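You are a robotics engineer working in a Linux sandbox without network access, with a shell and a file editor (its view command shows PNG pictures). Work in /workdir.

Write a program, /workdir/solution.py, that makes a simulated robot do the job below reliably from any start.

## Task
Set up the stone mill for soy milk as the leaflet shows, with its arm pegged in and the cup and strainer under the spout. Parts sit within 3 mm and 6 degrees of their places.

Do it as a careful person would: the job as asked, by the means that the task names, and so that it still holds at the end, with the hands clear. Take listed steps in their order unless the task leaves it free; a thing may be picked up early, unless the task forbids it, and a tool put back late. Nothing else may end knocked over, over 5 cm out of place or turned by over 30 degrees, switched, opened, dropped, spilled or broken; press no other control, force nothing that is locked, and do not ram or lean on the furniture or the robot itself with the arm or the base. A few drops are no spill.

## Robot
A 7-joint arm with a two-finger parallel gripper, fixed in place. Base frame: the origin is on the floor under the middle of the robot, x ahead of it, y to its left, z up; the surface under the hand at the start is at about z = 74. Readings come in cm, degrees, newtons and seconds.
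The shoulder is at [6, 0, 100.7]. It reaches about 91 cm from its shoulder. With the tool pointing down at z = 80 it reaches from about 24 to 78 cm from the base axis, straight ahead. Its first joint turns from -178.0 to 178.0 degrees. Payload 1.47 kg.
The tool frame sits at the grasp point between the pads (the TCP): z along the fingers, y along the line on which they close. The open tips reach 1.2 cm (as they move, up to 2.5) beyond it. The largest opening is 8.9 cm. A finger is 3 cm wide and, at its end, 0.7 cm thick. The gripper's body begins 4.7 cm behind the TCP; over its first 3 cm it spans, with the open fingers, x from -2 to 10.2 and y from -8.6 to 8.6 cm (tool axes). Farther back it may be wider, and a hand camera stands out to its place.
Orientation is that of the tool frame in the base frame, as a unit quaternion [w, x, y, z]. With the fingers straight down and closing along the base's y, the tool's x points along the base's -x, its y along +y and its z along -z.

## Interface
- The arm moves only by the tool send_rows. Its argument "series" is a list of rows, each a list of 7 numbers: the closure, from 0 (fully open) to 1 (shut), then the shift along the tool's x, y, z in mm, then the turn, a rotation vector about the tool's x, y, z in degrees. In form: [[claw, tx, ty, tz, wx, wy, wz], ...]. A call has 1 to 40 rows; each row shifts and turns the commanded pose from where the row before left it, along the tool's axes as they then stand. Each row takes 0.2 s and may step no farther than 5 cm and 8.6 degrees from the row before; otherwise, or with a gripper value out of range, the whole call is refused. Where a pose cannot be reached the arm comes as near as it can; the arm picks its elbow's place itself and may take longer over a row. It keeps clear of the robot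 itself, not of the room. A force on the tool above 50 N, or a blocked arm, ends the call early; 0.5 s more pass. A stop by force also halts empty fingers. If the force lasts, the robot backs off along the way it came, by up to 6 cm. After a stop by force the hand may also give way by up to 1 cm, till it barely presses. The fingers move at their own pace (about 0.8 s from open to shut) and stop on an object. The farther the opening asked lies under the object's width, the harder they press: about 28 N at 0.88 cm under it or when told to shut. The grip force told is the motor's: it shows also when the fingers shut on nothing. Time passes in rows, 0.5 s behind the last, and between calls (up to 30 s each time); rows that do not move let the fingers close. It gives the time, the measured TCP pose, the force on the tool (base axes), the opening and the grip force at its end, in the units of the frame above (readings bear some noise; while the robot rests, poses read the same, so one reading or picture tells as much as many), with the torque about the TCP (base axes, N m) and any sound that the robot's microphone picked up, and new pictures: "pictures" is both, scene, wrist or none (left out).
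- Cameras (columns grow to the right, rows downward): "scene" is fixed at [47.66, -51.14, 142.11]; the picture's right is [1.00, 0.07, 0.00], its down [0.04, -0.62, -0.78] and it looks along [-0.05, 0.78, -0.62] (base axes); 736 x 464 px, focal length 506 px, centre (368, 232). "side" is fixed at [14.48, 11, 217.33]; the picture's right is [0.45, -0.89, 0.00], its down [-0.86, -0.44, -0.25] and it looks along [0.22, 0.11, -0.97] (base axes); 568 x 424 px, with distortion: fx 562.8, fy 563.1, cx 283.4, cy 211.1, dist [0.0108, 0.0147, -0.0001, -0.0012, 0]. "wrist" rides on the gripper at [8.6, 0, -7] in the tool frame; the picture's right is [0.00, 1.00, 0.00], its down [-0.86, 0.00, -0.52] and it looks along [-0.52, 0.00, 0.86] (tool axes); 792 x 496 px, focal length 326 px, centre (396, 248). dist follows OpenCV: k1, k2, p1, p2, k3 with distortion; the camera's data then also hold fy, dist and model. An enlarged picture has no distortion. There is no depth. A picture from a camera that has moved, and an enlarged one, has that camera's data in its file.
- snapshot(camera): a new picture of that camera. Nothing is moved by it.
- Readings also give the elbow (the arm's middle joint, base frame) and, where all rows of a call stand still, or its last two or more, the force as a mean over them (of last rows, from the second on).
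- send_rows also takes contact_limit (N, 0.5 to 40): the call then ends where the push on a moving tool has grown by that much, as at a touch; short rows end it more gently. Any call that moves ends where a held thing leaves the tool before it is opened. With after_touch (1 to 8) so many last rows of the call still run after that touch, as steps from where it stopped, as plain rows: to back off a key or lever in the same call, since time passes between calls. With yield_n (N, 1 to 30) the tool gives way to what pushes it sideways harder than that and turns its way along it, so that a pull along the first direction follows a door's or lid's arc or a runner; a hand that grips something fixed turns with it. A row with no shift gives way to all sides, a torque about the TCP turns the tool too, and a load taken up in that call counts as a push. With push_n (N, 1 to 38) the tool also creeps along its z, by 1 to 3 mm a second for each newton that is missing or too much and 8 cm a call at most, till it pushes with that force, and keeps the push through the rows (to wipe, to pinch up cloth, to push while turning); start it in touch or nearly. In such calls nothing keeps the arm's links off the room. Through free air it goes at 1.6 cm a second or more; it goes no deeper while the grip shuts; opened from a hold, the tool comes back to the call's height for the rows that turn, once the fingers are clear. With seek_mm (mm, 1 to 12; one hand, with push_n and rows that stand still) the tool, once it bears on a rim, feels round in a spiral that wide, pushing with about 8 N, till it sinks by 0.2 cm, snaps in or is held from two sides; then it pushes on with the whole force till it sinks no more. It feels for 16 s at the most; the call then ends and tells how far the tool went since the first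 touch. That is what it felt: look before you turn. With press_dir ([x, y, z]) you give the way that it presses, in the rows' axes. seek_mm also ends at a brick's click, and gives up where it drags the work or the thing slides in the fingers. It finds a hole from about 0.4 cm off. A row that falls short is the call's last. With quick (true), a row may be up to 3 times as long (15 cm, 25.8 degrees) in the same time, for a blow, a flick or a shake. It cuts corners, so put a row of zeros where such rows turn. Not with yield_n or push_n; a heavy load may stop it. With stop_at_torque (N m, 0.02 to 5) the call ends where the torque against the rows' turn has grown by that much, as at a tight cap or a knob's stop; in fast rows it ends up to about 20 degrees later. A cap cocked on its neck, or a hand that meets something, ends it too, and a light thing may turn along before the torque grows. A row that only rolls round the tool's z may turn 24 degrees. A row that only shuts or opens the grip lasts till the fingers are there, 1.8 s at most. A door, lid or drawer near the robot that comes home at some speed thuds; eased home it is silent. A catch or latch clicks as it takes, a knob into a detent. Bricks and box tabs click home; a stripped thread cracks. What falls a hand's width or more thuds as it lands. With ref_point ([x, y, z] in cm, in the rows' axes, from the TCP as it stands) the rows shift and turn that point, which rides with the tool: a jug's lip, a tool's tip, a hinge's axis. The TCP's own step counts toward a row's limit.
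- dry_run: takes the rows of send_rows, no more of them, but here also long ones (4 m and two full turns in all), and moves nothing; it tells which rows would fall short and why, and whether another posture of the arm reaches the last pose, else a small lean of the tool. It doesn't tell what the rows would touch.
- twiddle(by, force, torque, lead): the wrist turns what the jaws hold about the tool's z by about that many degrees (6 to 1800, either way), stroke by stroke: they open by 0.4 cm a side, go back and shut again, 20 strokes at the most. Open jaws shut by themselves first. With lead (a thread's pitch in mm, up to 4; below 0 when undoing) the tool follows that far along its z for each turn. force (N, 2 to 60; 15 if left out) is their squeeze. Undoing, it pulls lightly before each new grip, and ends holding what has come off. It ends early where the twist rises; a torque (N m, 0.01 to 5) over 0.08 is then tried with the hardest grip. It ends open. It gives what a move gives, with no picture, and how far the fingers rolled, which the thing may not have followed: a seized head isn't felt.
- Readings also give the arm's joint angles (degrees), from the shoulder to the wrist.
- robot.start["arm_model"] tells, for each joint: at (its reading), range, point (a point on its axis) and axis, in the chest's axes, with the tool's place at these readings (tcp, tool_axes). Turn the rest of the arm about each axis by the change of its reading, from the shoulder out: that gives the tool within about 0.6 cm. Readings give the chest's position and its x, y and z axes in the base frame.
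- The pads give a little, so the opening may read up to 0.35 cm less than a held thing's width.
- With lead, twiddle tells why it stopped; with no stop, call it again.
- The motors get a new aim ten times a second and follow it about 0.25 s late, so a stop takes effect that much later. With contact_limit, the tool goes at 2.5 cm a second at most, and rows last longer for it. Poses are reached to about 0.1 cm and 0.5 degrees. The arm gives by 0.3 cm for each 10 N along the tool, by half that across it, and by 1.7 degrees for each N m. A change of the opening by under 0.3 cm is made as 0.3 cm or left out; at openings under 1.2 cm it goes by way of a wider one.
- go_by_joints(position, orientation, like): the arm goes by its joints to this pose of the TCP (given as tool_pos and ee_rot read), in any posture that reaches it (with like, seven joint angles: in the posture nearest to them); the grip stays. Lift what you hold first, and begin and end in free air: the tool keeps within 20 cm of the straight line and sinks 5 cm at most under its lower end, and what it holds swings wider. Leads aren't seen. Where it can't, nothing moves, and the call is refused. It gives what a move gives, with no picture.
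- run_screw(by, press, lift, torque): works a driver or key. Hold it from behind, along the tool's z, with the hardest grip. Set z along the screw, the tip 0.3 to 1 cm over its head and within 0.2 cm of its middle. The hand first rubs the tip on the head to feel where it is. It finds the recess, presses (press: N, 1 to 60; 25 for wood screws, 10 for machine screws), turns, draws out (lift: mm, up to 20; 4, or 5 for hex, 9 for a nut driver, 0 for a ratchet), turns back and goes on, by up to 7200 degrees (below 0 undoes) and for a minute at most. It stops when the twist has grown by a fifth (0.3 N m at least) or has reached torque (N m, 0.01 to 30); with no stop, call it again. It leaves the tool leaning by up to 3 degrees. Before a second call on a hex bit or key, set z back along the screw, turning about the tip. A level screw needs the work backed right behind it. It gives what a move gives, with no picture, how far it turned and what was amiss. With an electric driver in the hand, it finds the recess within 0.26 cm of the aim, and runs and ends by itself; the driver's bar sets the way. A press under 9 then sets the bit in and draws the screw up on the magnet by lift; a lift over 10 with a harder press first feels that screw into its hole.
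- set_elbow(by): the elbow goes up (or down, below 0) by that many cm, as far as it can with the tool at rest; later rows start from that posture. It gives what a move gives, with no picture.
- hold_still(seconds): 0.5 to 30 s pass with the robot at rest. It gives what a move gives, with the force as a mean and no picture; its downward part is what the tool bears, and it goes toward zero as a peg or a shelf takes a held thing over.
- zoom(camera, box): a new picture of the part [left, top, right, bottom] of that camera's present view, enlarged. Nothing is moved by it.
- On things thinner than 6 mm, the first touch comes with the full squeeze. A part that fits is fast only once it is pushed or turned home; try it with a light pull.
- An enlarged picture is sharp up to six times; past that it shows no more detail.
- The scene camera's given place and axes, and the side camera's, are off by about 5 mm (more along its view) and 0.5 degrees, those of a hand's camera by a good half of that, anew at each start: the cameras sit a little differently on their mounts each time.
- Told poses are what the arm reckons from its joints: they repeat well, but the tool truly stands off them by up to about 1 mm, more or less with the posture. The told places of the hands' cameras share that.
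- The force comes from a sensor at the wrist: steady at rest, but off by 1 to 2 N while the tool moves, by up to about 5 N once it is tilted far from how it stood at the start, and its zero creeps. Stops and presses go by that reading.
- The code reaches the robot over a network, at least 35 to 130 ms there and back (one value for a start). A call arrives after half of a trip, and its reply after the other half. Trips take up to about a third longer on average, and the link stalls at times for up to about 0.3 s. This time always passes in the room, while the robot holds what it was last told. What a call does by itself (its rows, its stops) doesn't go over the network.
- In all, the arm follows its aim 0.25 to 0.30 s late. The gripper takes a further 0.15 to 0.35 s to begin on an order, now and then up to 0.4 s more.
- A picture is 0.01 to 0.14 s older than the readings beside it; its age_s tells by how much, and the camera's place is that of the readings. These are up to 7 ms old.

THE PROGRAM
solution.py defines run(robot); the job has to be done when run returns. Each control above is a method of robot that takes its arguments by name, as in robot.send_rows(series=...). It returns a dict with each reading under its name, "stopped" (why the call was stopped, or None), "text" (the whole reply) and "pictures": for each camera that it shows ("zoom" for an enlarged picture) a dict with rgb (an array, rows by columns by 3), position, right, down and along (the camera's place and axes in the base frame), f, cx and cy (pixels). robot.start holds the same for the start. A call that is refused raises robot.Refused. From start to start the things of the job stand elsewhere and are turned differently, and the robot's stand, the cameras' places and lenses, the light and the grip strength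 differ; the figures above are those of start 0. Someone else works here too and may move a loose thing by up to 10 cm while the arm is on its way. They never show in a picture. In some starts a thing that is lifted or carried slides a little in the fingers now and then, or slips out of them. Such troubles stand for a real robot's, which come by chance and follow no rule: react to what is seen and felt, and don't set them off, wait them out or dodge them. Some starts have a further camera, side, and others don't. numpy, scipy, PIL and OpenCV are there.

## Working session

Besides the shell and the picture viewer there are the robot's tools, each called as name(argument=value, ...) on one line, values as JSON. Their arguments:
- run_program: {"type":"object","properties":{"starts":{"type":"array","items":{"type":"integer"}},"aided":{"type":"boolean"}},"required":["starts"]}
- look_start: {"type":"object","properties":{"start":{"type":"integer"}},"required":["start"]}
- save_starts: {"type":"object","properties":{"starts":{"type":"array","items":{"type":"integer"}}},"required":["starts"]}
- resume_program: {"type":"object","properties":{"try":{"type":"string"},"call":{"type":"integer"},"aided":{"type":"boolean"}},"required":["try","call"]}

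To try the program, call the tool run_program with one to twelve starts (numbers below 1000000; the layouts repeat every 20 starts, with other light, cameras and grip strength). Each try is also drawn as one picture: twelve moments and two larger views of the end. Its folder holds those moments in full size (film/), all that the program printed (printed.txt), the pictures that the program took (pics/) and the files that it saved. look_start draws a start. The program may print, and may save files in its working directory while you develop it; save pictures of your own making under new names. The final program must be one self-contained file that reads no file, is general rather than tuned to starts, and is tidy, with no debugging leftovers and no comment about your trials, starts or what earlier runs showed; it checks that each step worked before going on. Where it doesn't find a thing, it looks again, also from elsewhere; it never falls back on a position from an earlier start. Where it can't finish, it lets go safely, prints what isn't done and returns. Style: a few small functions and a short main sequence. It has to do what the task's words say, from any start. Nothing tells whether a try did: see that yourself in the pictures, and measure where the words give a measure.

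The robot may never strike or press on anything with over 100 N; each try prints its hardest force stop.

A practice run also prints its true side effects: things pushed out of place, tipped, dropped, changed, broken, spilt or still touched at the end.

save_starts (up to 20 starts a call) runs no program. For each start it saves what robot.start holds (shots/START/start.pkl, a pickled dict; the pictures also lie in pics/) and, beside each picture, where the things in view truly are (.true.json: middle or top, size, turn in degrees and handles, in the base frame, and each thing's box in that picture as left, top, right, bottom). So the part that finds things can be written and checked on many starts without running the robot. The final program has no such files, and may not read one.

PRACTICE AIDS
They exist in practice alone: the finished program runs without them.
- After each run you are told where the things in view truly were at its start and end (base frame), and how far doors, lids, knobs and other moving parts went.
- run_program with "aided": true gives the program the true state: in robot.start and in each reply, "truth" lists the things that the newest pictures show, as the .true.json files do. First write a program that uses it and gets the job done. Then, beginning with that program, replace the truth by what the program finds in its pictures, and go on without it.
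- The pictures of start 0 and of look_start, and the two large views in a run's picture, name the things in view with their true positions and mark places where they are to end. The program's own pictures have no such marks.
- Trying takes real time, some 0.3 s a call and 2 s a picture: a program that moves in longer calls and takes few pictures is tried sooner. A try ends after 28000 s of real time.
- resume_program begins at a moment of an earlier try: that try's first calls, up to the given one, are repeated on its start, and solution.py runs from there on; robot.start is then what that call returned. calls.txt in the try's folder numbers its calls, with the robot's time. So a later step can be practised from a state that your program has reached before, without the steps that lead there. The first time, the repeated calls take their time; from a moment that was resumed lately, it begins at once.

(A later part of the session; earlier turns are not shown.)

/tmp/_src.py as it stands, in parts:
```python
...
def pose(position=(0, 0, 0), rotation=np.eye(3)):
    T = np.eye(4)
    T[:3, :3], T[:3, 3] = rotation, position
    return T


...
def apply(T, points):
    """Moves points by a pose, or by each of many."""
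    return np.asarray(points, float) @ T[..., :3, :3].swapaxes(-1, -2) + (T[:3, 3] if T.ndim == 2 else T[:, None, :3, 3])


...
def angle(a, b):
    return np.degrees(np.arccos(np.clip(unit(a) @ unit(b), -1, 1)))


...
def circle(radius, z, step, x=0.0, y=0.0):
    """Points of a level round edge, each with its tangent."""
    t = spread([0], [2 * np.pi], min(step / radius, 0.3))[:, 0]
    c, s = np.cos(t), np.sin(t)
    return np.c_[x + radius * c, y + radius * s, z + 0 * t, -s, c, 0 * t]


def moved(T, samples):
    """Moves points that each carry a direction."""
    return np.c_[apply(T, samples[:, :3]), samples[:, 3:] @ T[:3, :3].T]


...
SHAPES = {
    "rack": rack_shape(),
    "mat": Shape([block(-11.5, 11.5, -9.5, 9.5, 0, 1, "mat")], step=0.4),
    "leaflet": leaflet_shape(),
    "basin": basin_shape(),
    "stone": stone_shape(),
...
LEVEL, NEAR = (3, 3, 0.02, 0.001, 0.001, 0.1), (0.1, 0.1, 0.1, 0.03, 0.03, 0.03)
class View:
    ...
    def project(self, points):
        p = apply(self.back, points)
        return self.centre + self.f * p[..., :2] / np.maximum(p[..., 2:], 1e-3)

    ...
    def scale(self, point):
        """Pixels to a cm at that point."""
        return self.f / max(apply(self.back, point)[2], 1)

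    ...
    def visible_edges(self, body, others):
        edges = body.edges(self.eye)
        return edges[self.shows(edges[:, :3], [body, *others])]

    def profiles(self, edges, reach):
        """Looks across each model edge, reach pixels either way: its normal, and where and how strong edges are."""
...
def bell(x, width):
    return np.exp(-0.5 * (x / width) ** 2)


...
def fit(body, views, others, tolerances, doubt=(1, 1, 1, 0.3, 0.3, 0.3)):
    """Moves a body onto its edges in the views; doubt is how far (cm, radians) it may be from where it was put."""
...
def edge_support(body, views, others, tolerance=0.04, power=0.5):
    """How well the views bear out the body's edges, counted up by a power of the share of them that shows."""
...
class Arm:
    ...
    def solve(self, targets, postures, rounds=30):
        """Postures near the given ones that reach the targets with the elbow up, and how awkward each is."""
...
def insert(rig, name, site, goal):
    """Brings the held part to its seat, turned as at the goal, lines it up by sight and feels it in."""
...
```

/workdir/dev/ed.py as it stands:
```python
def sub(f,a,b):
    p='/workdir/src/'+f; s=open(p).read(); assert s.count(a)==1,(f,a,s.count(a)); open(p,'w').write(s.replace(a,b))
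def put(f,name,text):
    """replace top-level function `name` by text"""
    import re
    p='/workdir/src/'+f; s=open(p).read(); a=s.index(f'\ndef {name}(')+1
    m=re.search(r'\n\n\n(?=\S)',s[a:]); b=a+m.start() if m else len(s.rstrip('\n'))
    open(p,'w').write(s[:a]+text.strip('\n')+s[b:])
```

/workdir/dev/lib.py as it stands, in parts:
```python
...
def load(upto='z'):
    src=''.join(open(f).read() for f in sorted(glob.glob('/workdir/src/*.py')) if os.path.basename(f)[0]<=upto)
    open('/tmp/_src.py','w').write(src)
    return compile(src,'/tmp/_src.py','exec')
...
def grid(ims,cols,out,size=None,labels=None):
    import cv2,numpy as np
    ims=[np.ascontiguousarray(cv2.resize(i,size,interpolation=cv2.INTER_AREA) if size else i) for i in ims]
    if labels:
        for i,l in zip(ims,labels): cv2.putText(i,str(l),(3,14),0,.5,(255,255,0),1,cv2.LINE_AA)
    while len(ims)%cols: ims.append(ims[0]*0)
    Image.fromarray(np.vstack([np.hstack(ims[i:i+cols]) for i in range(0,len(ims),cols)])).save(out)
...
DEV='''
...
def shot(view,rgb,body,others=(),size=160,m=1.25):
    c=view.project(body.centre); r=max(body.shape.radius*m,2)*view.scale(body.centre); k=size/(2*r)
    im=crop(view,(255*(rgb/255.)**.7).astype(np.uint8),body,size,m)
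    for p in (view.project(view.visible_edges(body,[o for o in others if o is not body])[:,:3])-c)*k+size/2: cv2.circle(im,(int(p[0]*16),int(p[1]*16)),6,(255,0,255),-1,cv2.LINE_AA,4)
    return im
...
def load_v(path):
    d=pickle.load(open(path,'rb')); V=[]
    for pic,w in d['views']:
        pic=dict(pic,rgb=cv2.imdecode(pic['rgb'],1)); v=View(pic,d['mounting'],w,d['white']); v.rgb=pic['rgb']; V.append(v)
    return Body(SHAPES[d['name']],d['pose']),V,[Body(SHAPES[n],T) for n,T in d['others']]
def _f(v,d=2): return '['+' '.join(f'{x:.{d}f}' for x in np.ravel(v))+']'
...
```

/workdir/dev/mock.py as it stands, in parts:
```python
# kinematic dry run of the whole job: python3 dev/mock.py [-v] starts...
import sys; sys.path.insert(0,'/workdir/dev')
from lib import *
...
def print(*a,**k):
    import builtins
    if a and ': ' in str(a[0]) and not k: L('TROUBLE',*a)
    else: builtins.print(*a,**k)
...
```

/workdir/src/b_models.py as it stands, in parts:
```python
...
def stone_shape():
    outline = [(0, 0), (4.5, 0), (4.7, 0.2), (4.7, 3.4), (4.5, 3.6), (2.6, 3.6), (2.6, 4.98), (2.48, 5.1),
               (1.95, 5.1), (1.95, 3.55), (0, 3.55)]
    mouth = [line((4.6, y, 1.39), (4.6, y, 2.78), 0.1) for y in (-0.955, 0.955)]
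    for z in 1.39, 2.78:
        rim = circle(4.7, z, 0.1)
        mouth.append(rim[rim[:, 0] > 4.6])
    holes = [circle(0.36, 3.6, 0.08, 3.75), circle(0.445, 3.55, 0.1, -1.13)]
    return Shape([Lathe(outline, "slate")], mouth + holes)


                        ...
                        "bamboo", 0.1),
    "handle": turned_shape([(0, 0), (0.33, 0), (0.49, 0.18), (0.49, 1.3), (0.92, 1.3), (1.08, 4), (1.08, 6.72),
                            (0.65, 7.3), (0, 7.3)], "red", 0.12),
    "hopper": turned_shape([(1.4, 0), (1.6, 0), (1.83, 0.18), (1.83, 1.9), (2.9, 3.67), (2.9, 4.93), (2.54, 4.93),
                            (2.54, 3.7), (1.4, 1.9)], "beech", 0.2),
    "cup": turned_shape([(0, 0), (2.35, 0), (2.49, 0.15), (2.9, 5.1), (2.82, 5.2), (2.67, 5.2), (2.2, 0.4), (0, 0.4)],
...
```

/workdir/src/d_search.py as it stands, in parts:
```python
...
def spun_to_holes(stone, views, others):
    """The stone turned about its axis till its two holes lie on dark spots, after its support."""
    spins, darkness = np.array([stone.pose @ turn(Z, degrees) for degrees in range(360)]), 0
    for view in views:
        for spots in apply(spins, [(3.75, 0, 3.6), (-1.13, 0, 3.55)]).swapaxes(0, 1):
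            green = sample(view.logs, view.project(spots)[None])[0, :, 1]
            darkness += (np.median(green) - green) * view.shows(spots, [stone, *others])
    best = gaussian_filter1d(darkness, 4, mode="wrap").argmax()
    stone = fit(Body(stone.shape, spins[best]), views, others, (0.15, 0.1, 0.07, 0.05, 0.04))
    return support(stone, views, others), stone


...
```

View /tmp/o.png

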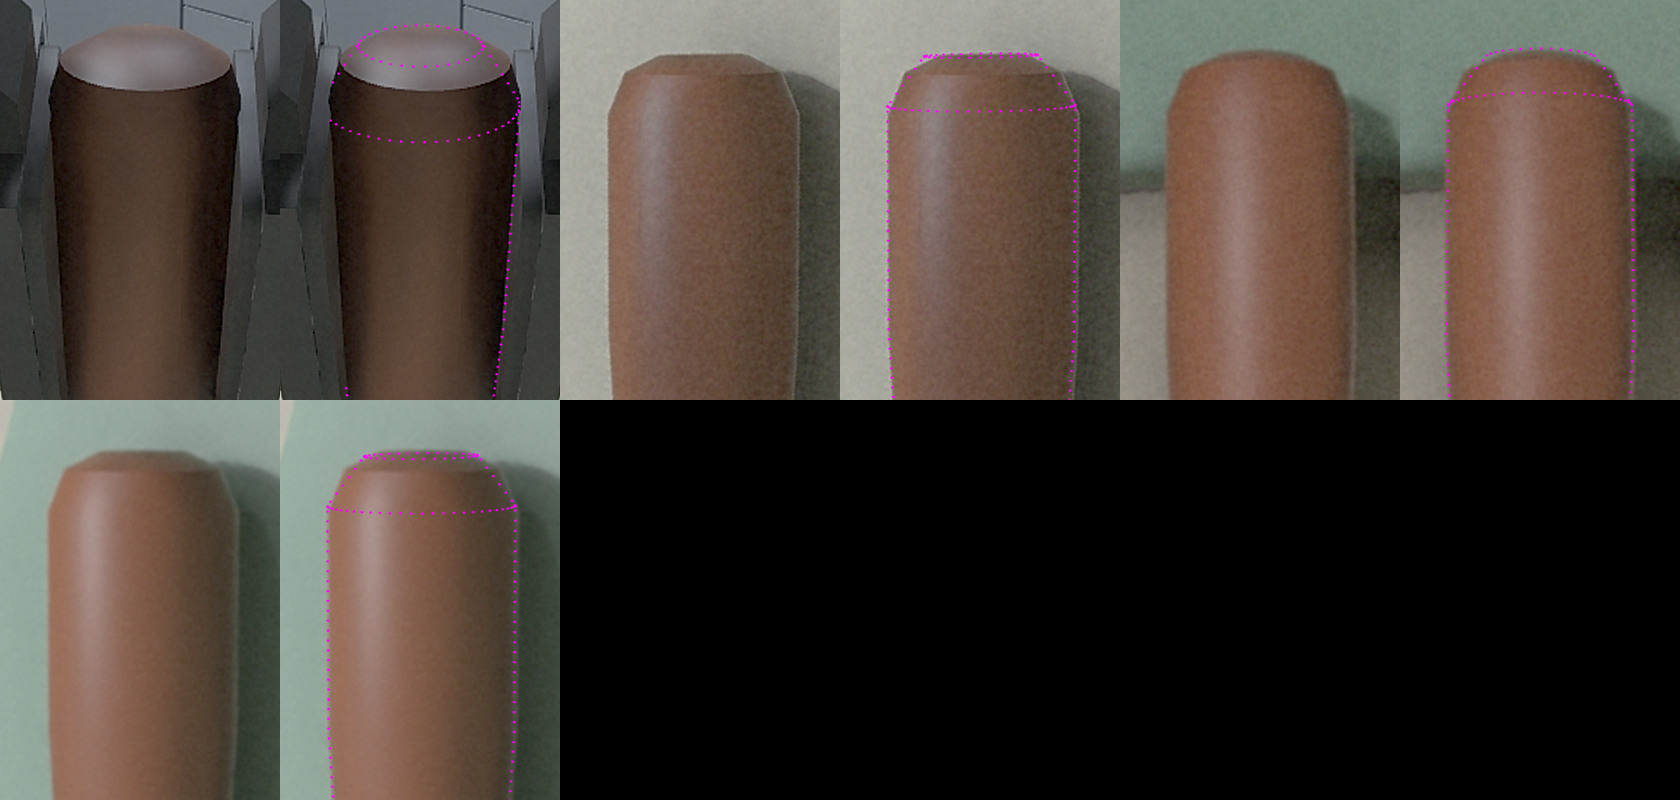

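```bash
cd /workdir; python3 - <<'E'
import sys; sys.path.insert(0,'/workdir/dev')
from ed import *
sub('b_models.py','''(0.92, 1.3), (1.08, 4), (1.08, 6.72),
                            (0.65, 7.3), (0, 7.3)]''','''(0.92, 1.3), (1.1, 4.2), (1.1, 6.6),
                            (0.9, 7.1), (0.5, 7.295), (0, 7.3)]''')
E
cat > dev/edge_stats.py <<'E'
import sys; sys.path.insert(0,'/workdir/dev')
from lib import *
exec(load('z')); exec(DEV)
for n in sys.argv[1:]:
    rows=[]; fs=sorted(glob.glob(f'/workdir/runs/01[35]*/v*_{n}.pkl')); sc=[]
    for f in fs[::max(1,len(fs)//60)]:
        b,V,O=load_v(f)
        if len(V)>2 or any(o.shape is b.shape for o in O): continue
        b=fit(b,V,O,(.1,.07,.05,.03),NEAR); e=edge_support(b,V,O,power=0)
        if e<.5: continue
        sc.append(e)
        for v in V:
            E=v.visible_edges(b,O)
            if len(E)<5: continue
            blur=max(.04*v.scale(b.centre),.8); ac,off,st=v.profiles(E,int(.2*v.scale(b.centre))+1); w=st*bell(off,2.5*blur); k=np.arange(len(E)),w.argmax(1)
            L=moved(b.back,E); r=np.hypot(L[:,0],L[:,1]); rad=(np.c_[L[:,:2]/r[:,None],0*r])@b.pose[:3,:3].T
            J=np.stack([((v.project(E[:,:3]+1e-3*a)-v.project(E[:,:3]))*ac).sum(1)/1e-3 for a in (rad,b.pose[:3,2])],1)
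            rows.append(np.c_[r,L[:,2],abs(L[:,5])>.05,(st*bell(off,blur)).max(1),w[k],off[k]/v.scale(b.centre),J/v.scale(b.centre)])
    R=np.vstack(rows); print(n,len(sc),np.percentile(sc,[10,50,90]).round(2))
    key=np.where(R[:,2:3]>0,np.c_[np.full(len(R),-1),np.floor(R[:,1]*1.4)/1.4],R[:,:2]).round(2)
    for k in np.unique(key,axis=0):
        m=(key==k).all(1); S=R[m]
        if m.mean()<.015: continue
        w=S[:,4]**2; d=np.linalg.solve(S[:,6:].T*w@S[:,6:]+np.eye(2)*.05*w.sum(),S[:,6:].T*w@S[:,5])
        print('   ',('flank z %.1f'%k[1]) if k[0]<0 else 'ring %.2f %.2f'%tuple(k),f'share {m.mean():.2f} sup {S[:,3].mean():.2f} d {_f(d)}')
E
(python3 dev/edge_stats.py pivot peg handle hopper > /tmp/e1 &  python3 dev/edge_stats.py cup strainer stone > /tmp/e2; wait); cat /tmp/e1 /tmp/e2
```

```text
pivot 81 [0.72 0.83 0.92]
    flank z 0.0 share 0.08 sup 0.79 d [-0.01 0.00]
    flank z 0.7 share 0.10 sup 0.81 d [-0.01 0.00]
    flank z 1.4 share 0.10 sup 0.80 d [-0.01 0.00]
    flank z 2.1 share 0.07 sup 0.80 d [-0.01 0.00]
    ring 0.45 0.00 share 0.14 sup 0.82 d [0.01 -0.00]
    ring 0.45 2.80 share 0.11 sup 0.85 d [0.00 -0.00]
    ring 0.60 0.15 share 0.20 sup 0.82 d [-0.00 0.00]
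    ring 0.60 2.65 share 0.19 sup 0.83 d [-0.00 -0.00]
peg 74 [0.77 0.87 0.9 ]
    flank z 0.0 share 0.08 sup 0.92 d [0.00 -0.01]
    flank z 0.7 share 0.08 sup 0.94 d [0.00 -0.00]
    flank z 1.4 share 0.06 sup 0.92 d [0.00 0.00]
    flank z 2.1 share 0.09 sup 0.89 d [-0.00 0.00]
    flank z 2.9 share 0.07 sup 0.89 d [-0.00 0.00]
    flank z 3.6 share 0.07 sup 0.89 d [-0.00 0.00]
    ring 0.16 -0.00 share 0.09 sup 0.81 d [0.01 -0.00]
    ring 0.30 2.00 share 0.04 sup 0.71 d [0.00 -0.00]
    ring 0.45 4.50 share 0.11 sup 0.80 d [0.00 0.01]
    ring 0.62 2.00 share 0.17 sup 0.87 d [-0.00 -0.00]
    ring 0.62 4.30 share 0.15 sup 0.76 d [0.00 0.01]
handle 65 [0.68 0.79 0.91]
    flank z 0.7 share 0.02 sup 0.85 d [0.00 -0.01]
    flank z 1.4 share 0.07 sup 0.84 d [0.01 -0.00]
    flank z 2.1 share 0.07 sup 0.85 d [0.01 -0.00]
    flank z 2.9 share 0.07 sup 0.86 d [0.00 -0.00]
    flank z 3.6 share 0.06 sup 0.82 d [-0.00 -0.00]
    flank z 4.3 share 0.06 sup 0.81 d [-0.01 0.00]
    flank z 5.0 share 0.06 sup 0.82 d [-0.01 0.00]
    flank z 5.7 share 0.06 sup 0.82 d [-0.01 0.00]
    flank z 6.4 share 0.05 sup 0.80 d [-0.00 0.00]
    ring 0.33 0.00 share 0.02 sup 0.77 d [0.00 -0.00]
    ring 0.49 0.18 share 0.04 sup 0.63 d [-0.01 -0.00]
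    ring 0.90 7.10 share 0.25 sup 0.71 d [0.00 0.00]
    ring 0.92 1.30 share 0.13 sup 0.79 d [0.01 0.00]
hopper 48 [0.59 0.7  0.75]
    flank z 3.6 share 0.02 sup 0.81 d [0.00 -0.02]
    flank z 4.3 share 0.02 sup 0.82 d [-0.00 -0.00]
    ring 1.40 0.00 share 0.05 sup 0.65 d [-0.03 0.00]
    ring 1.40 1.90 share 0.08 sup 0.29 d [0.02 -0.05]
    ring 1.83 0.18 share 0.04 sup 0.77 d [-0.01 -0.00]
    ring 2.54 3.70 share 0.13 sup 0.22 d [0.03 -0.02]
    ring 2.54 4.93 share 0.24 sup 0.90 d [-0.00 0.00]
    ring 2.90 3.67 share 0.11 sup 0.67 d [0.00 -0.02]
    ring 2.90 4.93 share 0.26 sup 0.83 d [0.00 -0.00]
cup 68 [0.6  0.73 0.84]
    flank z 0.0 share 0.02 sup 0.82 d [0.01 -0.00]
    flank z 0.7 share 0.02 sup 0.81 d [0.00 -0.00]
    flank z 1.4 share 0.02 sup 0.82 d [0.00 -0.00]
    flank z 2.1 share 0.02 sup 0.82 d [0.00 -0.00]
    flank z 2.9 share 0.02 sup 0.79 d [0.00 -0.00]
    flank z 3.6 share 0.02 sup 0.74 d [-0.00 0.00]
    ring 2.20 0.40 share 0.07 sup 0.26 d [0.01 -0.02]
    ring 2.49 0.15 share 0.07 sup 0.80 d [-0.00 0.01]
    ring 2.67 5.20 share 0.19 sup 0.70 d [-0.01 0.01]
    ring 2.82 5.20 share 0.21 sup 0.64 d [0.01 0.00]
    ring 2.83 4.19 share 0.08 sup 0.82 d [-0.00 -0.01]
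    ring 2.86 4.58 share 0.08 sup 0.82 d [0.00 -0.01]
    ring 2.90 5.10 share 0.18 sup 0.74 d [0.00 -0.01]
strainer 52 [0.72 0.87 0.92]
    flank z 2.1 share 0.02 sup 0.78 d [-0.00 0.00]
    flank z 2.9 share 0.02 sup 0.82 d [-0.00 -0.00]
    ring 1.85 0.18 share 0.10 sup 0.72 d [0.00 -0.00]
    ring 1.95 0.00 share 0.02 sup 0.86 d [-0.00 0.00]
    ring 2.10 1.72 share 0.27 sup 0.81 d [-0.01 0.00]
    ring 2.55 3.40 share 0.22 sup 0.88 d [-0.00 0.01]
    ring 2.90 2.20 share 0.10 sup 0.85 d [0.00 -0.00]
    ring 2.90 3.40 share 0.25 sup 0.84 d [0.00 0.00]
stone 55 [0.55 0.61 0.69]
    flank z 1.4 share 0.02 sup 0.73 d [-0.00 0.00]
    flank z 2.1 share 0.02 sup 0.73 d [-0.00 -0.00]
    ring 1.95 3.55 share 0.03 sup 0.61 d [-0.01 0.00]
    ring 1.95 5.10 share 0.07 sup 0.33 d [-0.03 -0.06]
    ring 2.48 5.10 share 0.09 sup 0.28 d [-0.02 0.04]
    ring 2.60 3.60 share 0.04 sup 0.73 d [-0.01 -0.00]
    ring 2.60 4.98 share 0.09 sup 0.70 d [0.00 0.00]
    ring 4.50 3.60 share 0.16 sup 0.61 d [0.01 0.01]
    ring 4.50 3.61 share 0.02 sup 0.47 d [0.01 0.02]
    ring 4.70 0.20 share 0.06 sup 0.76 d [-0.00 -0.01]
    ring 4.70 3.40 share 0.16 sup 0.80 d [0.00 -0.01]
```

```bash
cd /workdir; cat > /tmp/p3.py <<'E'
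import sys; sys.path.insert(0,'/workdir/dev')
from lib import *
exec(load('z')); exec(DEV)
c=[]
for f in sorted(glob.glob('/workdir/runs/015*/v*_stone.pkl')):
    b,V,O=load_v(f)
    for v in V:
        if len(v.visible_edges(b,O))>330 and not any(o.shape is SHAPES['hopper'] and np.linalg.norm(o.centre-b.centre)<5 for o in O): c.append((v.scale(b.centre),angle(Z,v.eye-b.centre),f,b,v,O))
c.sort(key=lambda x:-x[0]); ims=[]
for s,a,f,b,v,O in [c[0],c[6],c[14]]:
    print(round(s),round(a),f)
    p=apply(b.pose,(0,0,4.6)); c0=v.project(p); k=75/v.scale(p)
    M=np.c_[np.eye(2)*k,np.array([240,220])-k*c0]
    im=cv2.warpAffine((255*np.clip(v.rgb/180.,0,1)**.7).astype(np.uint8),M,(480,420),flags=cv2.INTER_CUBIC); im2=im.copy()
    for q in v.project(v.visible_edges(b,O)[:,:3])@M[:,:2].T+M[:,2]: cv2.circle(im2,(int(q[0]*16),int(q[1]*16)),14,(255,0,255),-1,cv2.LINE_AA,4)
    ims+=[im2]
grid(ims,3,'/tmp/o.png')
E
python3 /tmp/p3.py
```

```text
49 16 /workdir/runs/015_start22/v277_stone.pkl
41 7 /workdir/runs/015_start37/v238_stone.pkl
39 14 /workdir/runs/015_start44/v263_stone.pkl
```

View /tmp/o.png

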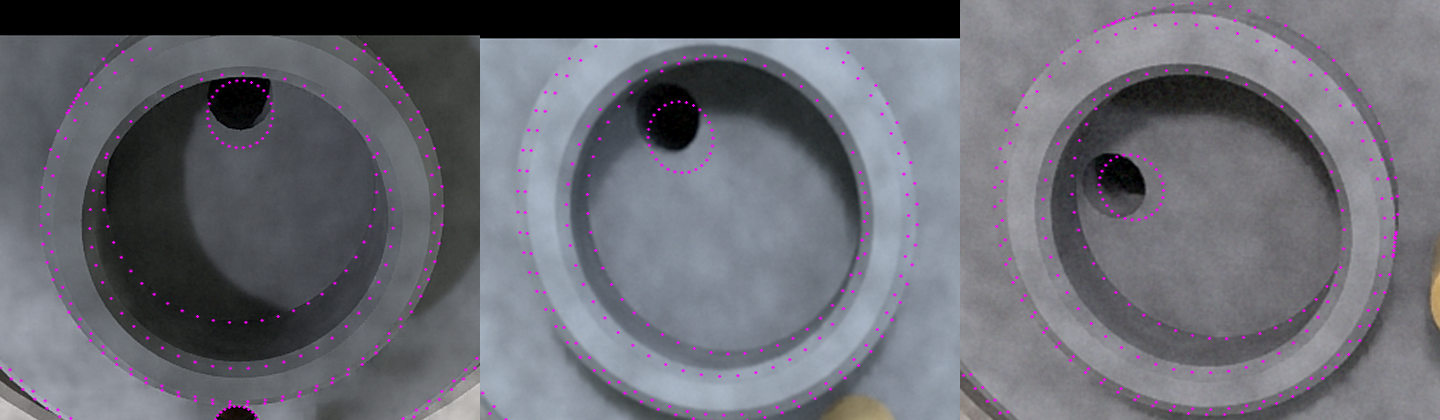

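```bash
cd /workdir; python3 - <<'E'
import sys; sys.path.insert(0,'/workdir/dev')
from ed import *
sub('b_models.py','''(2.6, 3.6), (2.6, 4.98), (2.48, 5.1),
               (1.95, 5.1), (1.95, 3.55), (0, 3.55)]''','''(2.6, 3.6), (2.6, 5.1), (2.05, 5.1),
               (1.9, 4.92), (1.9, 3.6), (0, 3.6)]''')
sub('b_models.py','circle(0.445, 3.55, 0.1, -1.13)','circle(0.445, 3.6, 0.1, -1.4)')
sub('d_search.py','(-1.13, 0, 3.55)','(-1.4, 0, 3.6)')
sub('b_models.py','''(2.54, 3.7), (1.4, 1.9)], "beech"''','''(2.54, 3.9), (2.43, 3.53), (1.5, 2.05), (1.4, 1.7)], "beech"''')
E
(python3 dev/edge_stats.py  hopper > /tmp/e1 &  python3 dev/edge_stats.py stone > /tmp/e2; wait); cat /tmp/e1 /tmp/e2; python3 /tmp/p3.py
```

```text
hopper 49 [0.62 0.83 0.9 ]
    flank z 3.6 share 0.03 sup 0.80 d [0.00 -0.02]
    flank z 4.3 share 0.02 sup 0.81 d [-0.00 -0.00]
    ring 1.40 0.00 share 0.06 sup 0.64 d [-0.03 0.00]
    ring 1.83 0.18 share 0.05 sup 0.77 d [-0.01 -0.00]
    ring 1.83 1.90 share 0.02 sup 0.20 d [-0.00 0.01]
    ring 2.54 4.93 share 0.30 sup 0.89 d [-0.00 0.00]
    ring 2.90 3.67 share 0.14 sup 0.66 d [0.00 -0.02]
    ring 2.90 4.93 share 0.34 sup 0.83 d [0.00 -0.00]
stone 56 [0.57 0.65 0.73]
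    flank z 1.4 share 0.02 sup 0.73 d [-0.00 0.00]
    flank z 2.1 share 0.02 sup 0.73 d [-0.00 -0.00]
    ring 1.90 3.60 share 0.04 sup 0.68 d [0.00 -0.00]
    ring 1.90 4.92 share 0.07 sup 0.66 d [-0.01 0.05]
    ring 2.05 5.10 share 0.08 sup 0.45 d [-0.01 0.07]
    ring 2.60 3.60 share 0.04 sup 0.72 d [-0.01 -0.00]
    ring 2.60 5.10 share 0.10 sup 0.44 d [0.01 -0.06]
    ring 4.50 3.60 share 0.16 sup 0.61 d [0.01 0.01]
    ring 4.50 3.61 share 0.02 sup 0.47 d [0.01 0.02]
    ring 4.70 0.20 share 0.06 sup 0.76 d [-0.00 -0.01]
    ring 4.70 3.40 share 0.17 sup 0.78 d [0.00 -0.01]
49 16 /workdir/runs/015_start22/v277_stone.pkl
41 7 /workdir/runs/015_start37/v238_stone.pkl
39 14 /workdir/runs/015_start44/v263_stone.pkl
```

View /tmp/o.png

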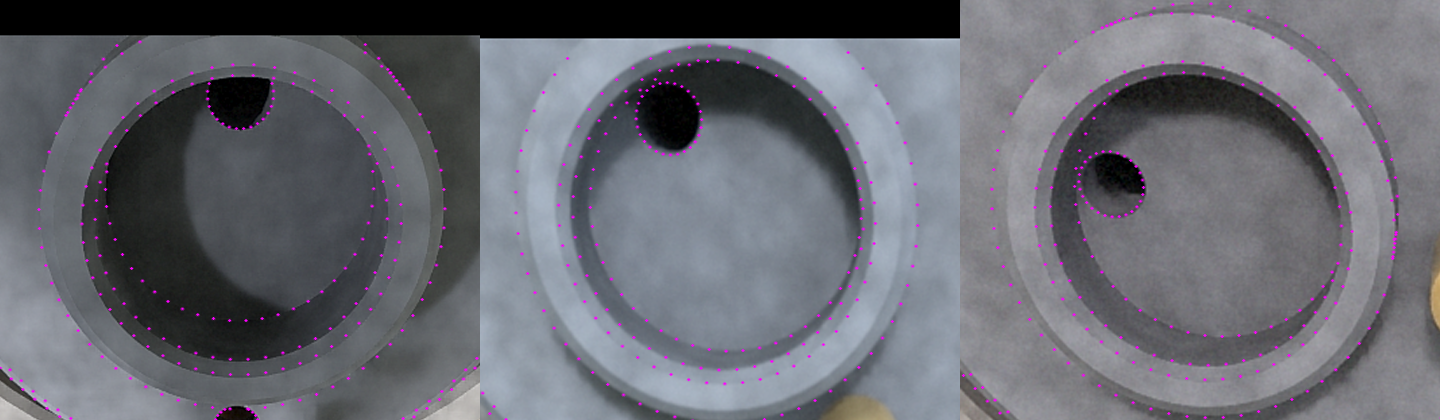

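```bash
cd /workdir; python3 - <<'E'
import sys; sys.path.insert(0,'/workdir/dev')
from ed import *
sub('b_models.py','''(2.6, 3.6), (2.6, 5.1), (2.05, 5.1),
               (1.9, 4.92), (1.9, 3.6), (0, 3.6)]''','''(2.6, 3.6), (2.6, 5), (2.43, 5.19),
               (2.05, 5.19), (1.9, 5), (1.9, 3.6), (0, 3.6)]''')
E
python3 dev/edge_stats.py stone
cat > /tmp/p3.py <<'E'
import sys; sys.path.insert(0,'/workdir/dev')
from lib import *
exec(load('z')); exec(DEV)
ims=[]
for n in 'arm','spout':
  c=[]
  for f in sorted(glob.glob(f'/workdir/runs/015*[24]/v*_{n}.pkl')):
    b,V,O=load_v(f)
    if len(V)==2 and edge_support(b,V,O,power=0)>.6:
      for v in V: c.append((len(v.visible_edges(b,O))*angle(Z,v.eye-b.centre),b,v,O))
  c.sort(key=lambda x:-x[0])
  for s,b,v,O in c[:3]: ims.append(shot(v,v.rgb,b,O,480,1.0))
grid(ims,3,'/tmp/o.png')
E
python3 /tmp/p3.py
```

```text
stone 58 [0.57 0.7  0.77]
    flank z 1.4 share 0.02 sup 0.70 d [-0.00 -0.00]
    flank z 2.1 share 0.02 sup 0.71 d [-0.00 0.00]
    ring 1.90 3.60 share 0.03 sup 0.68 d [0.01 -0.00]
    ring 1.90 5.00 share 0.06 sup 0.82 d [-0.01 -0.01]
    ring 2.05 5.19 share 0.07 sup 0.70 d [-0.01 0.02]
    ring 2.43 5.19 share 0.08 sup 0.47 d [-0.02 0.02]
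    ring 2.60 3.60 share 0.04 sup 0.72 d [-0.01 -0.00]
    ring 2.60 5.00 share 0.08 sup 0.72 d [0.00 -0.01]
    ring 4.50 3.60 share 0.15 sup 0.60 d [0.01 0.01]
    ring 4.50 3.61 share 0.02 sup 0.45 d [0.01 0.03]
    ring 4.70 0.20 share 0.06 sup 0.75 d [-0.00 -0.01]
    ring 4.70 3.40 share 0.15 sup 0.78 d [0.00 -0.00]
```

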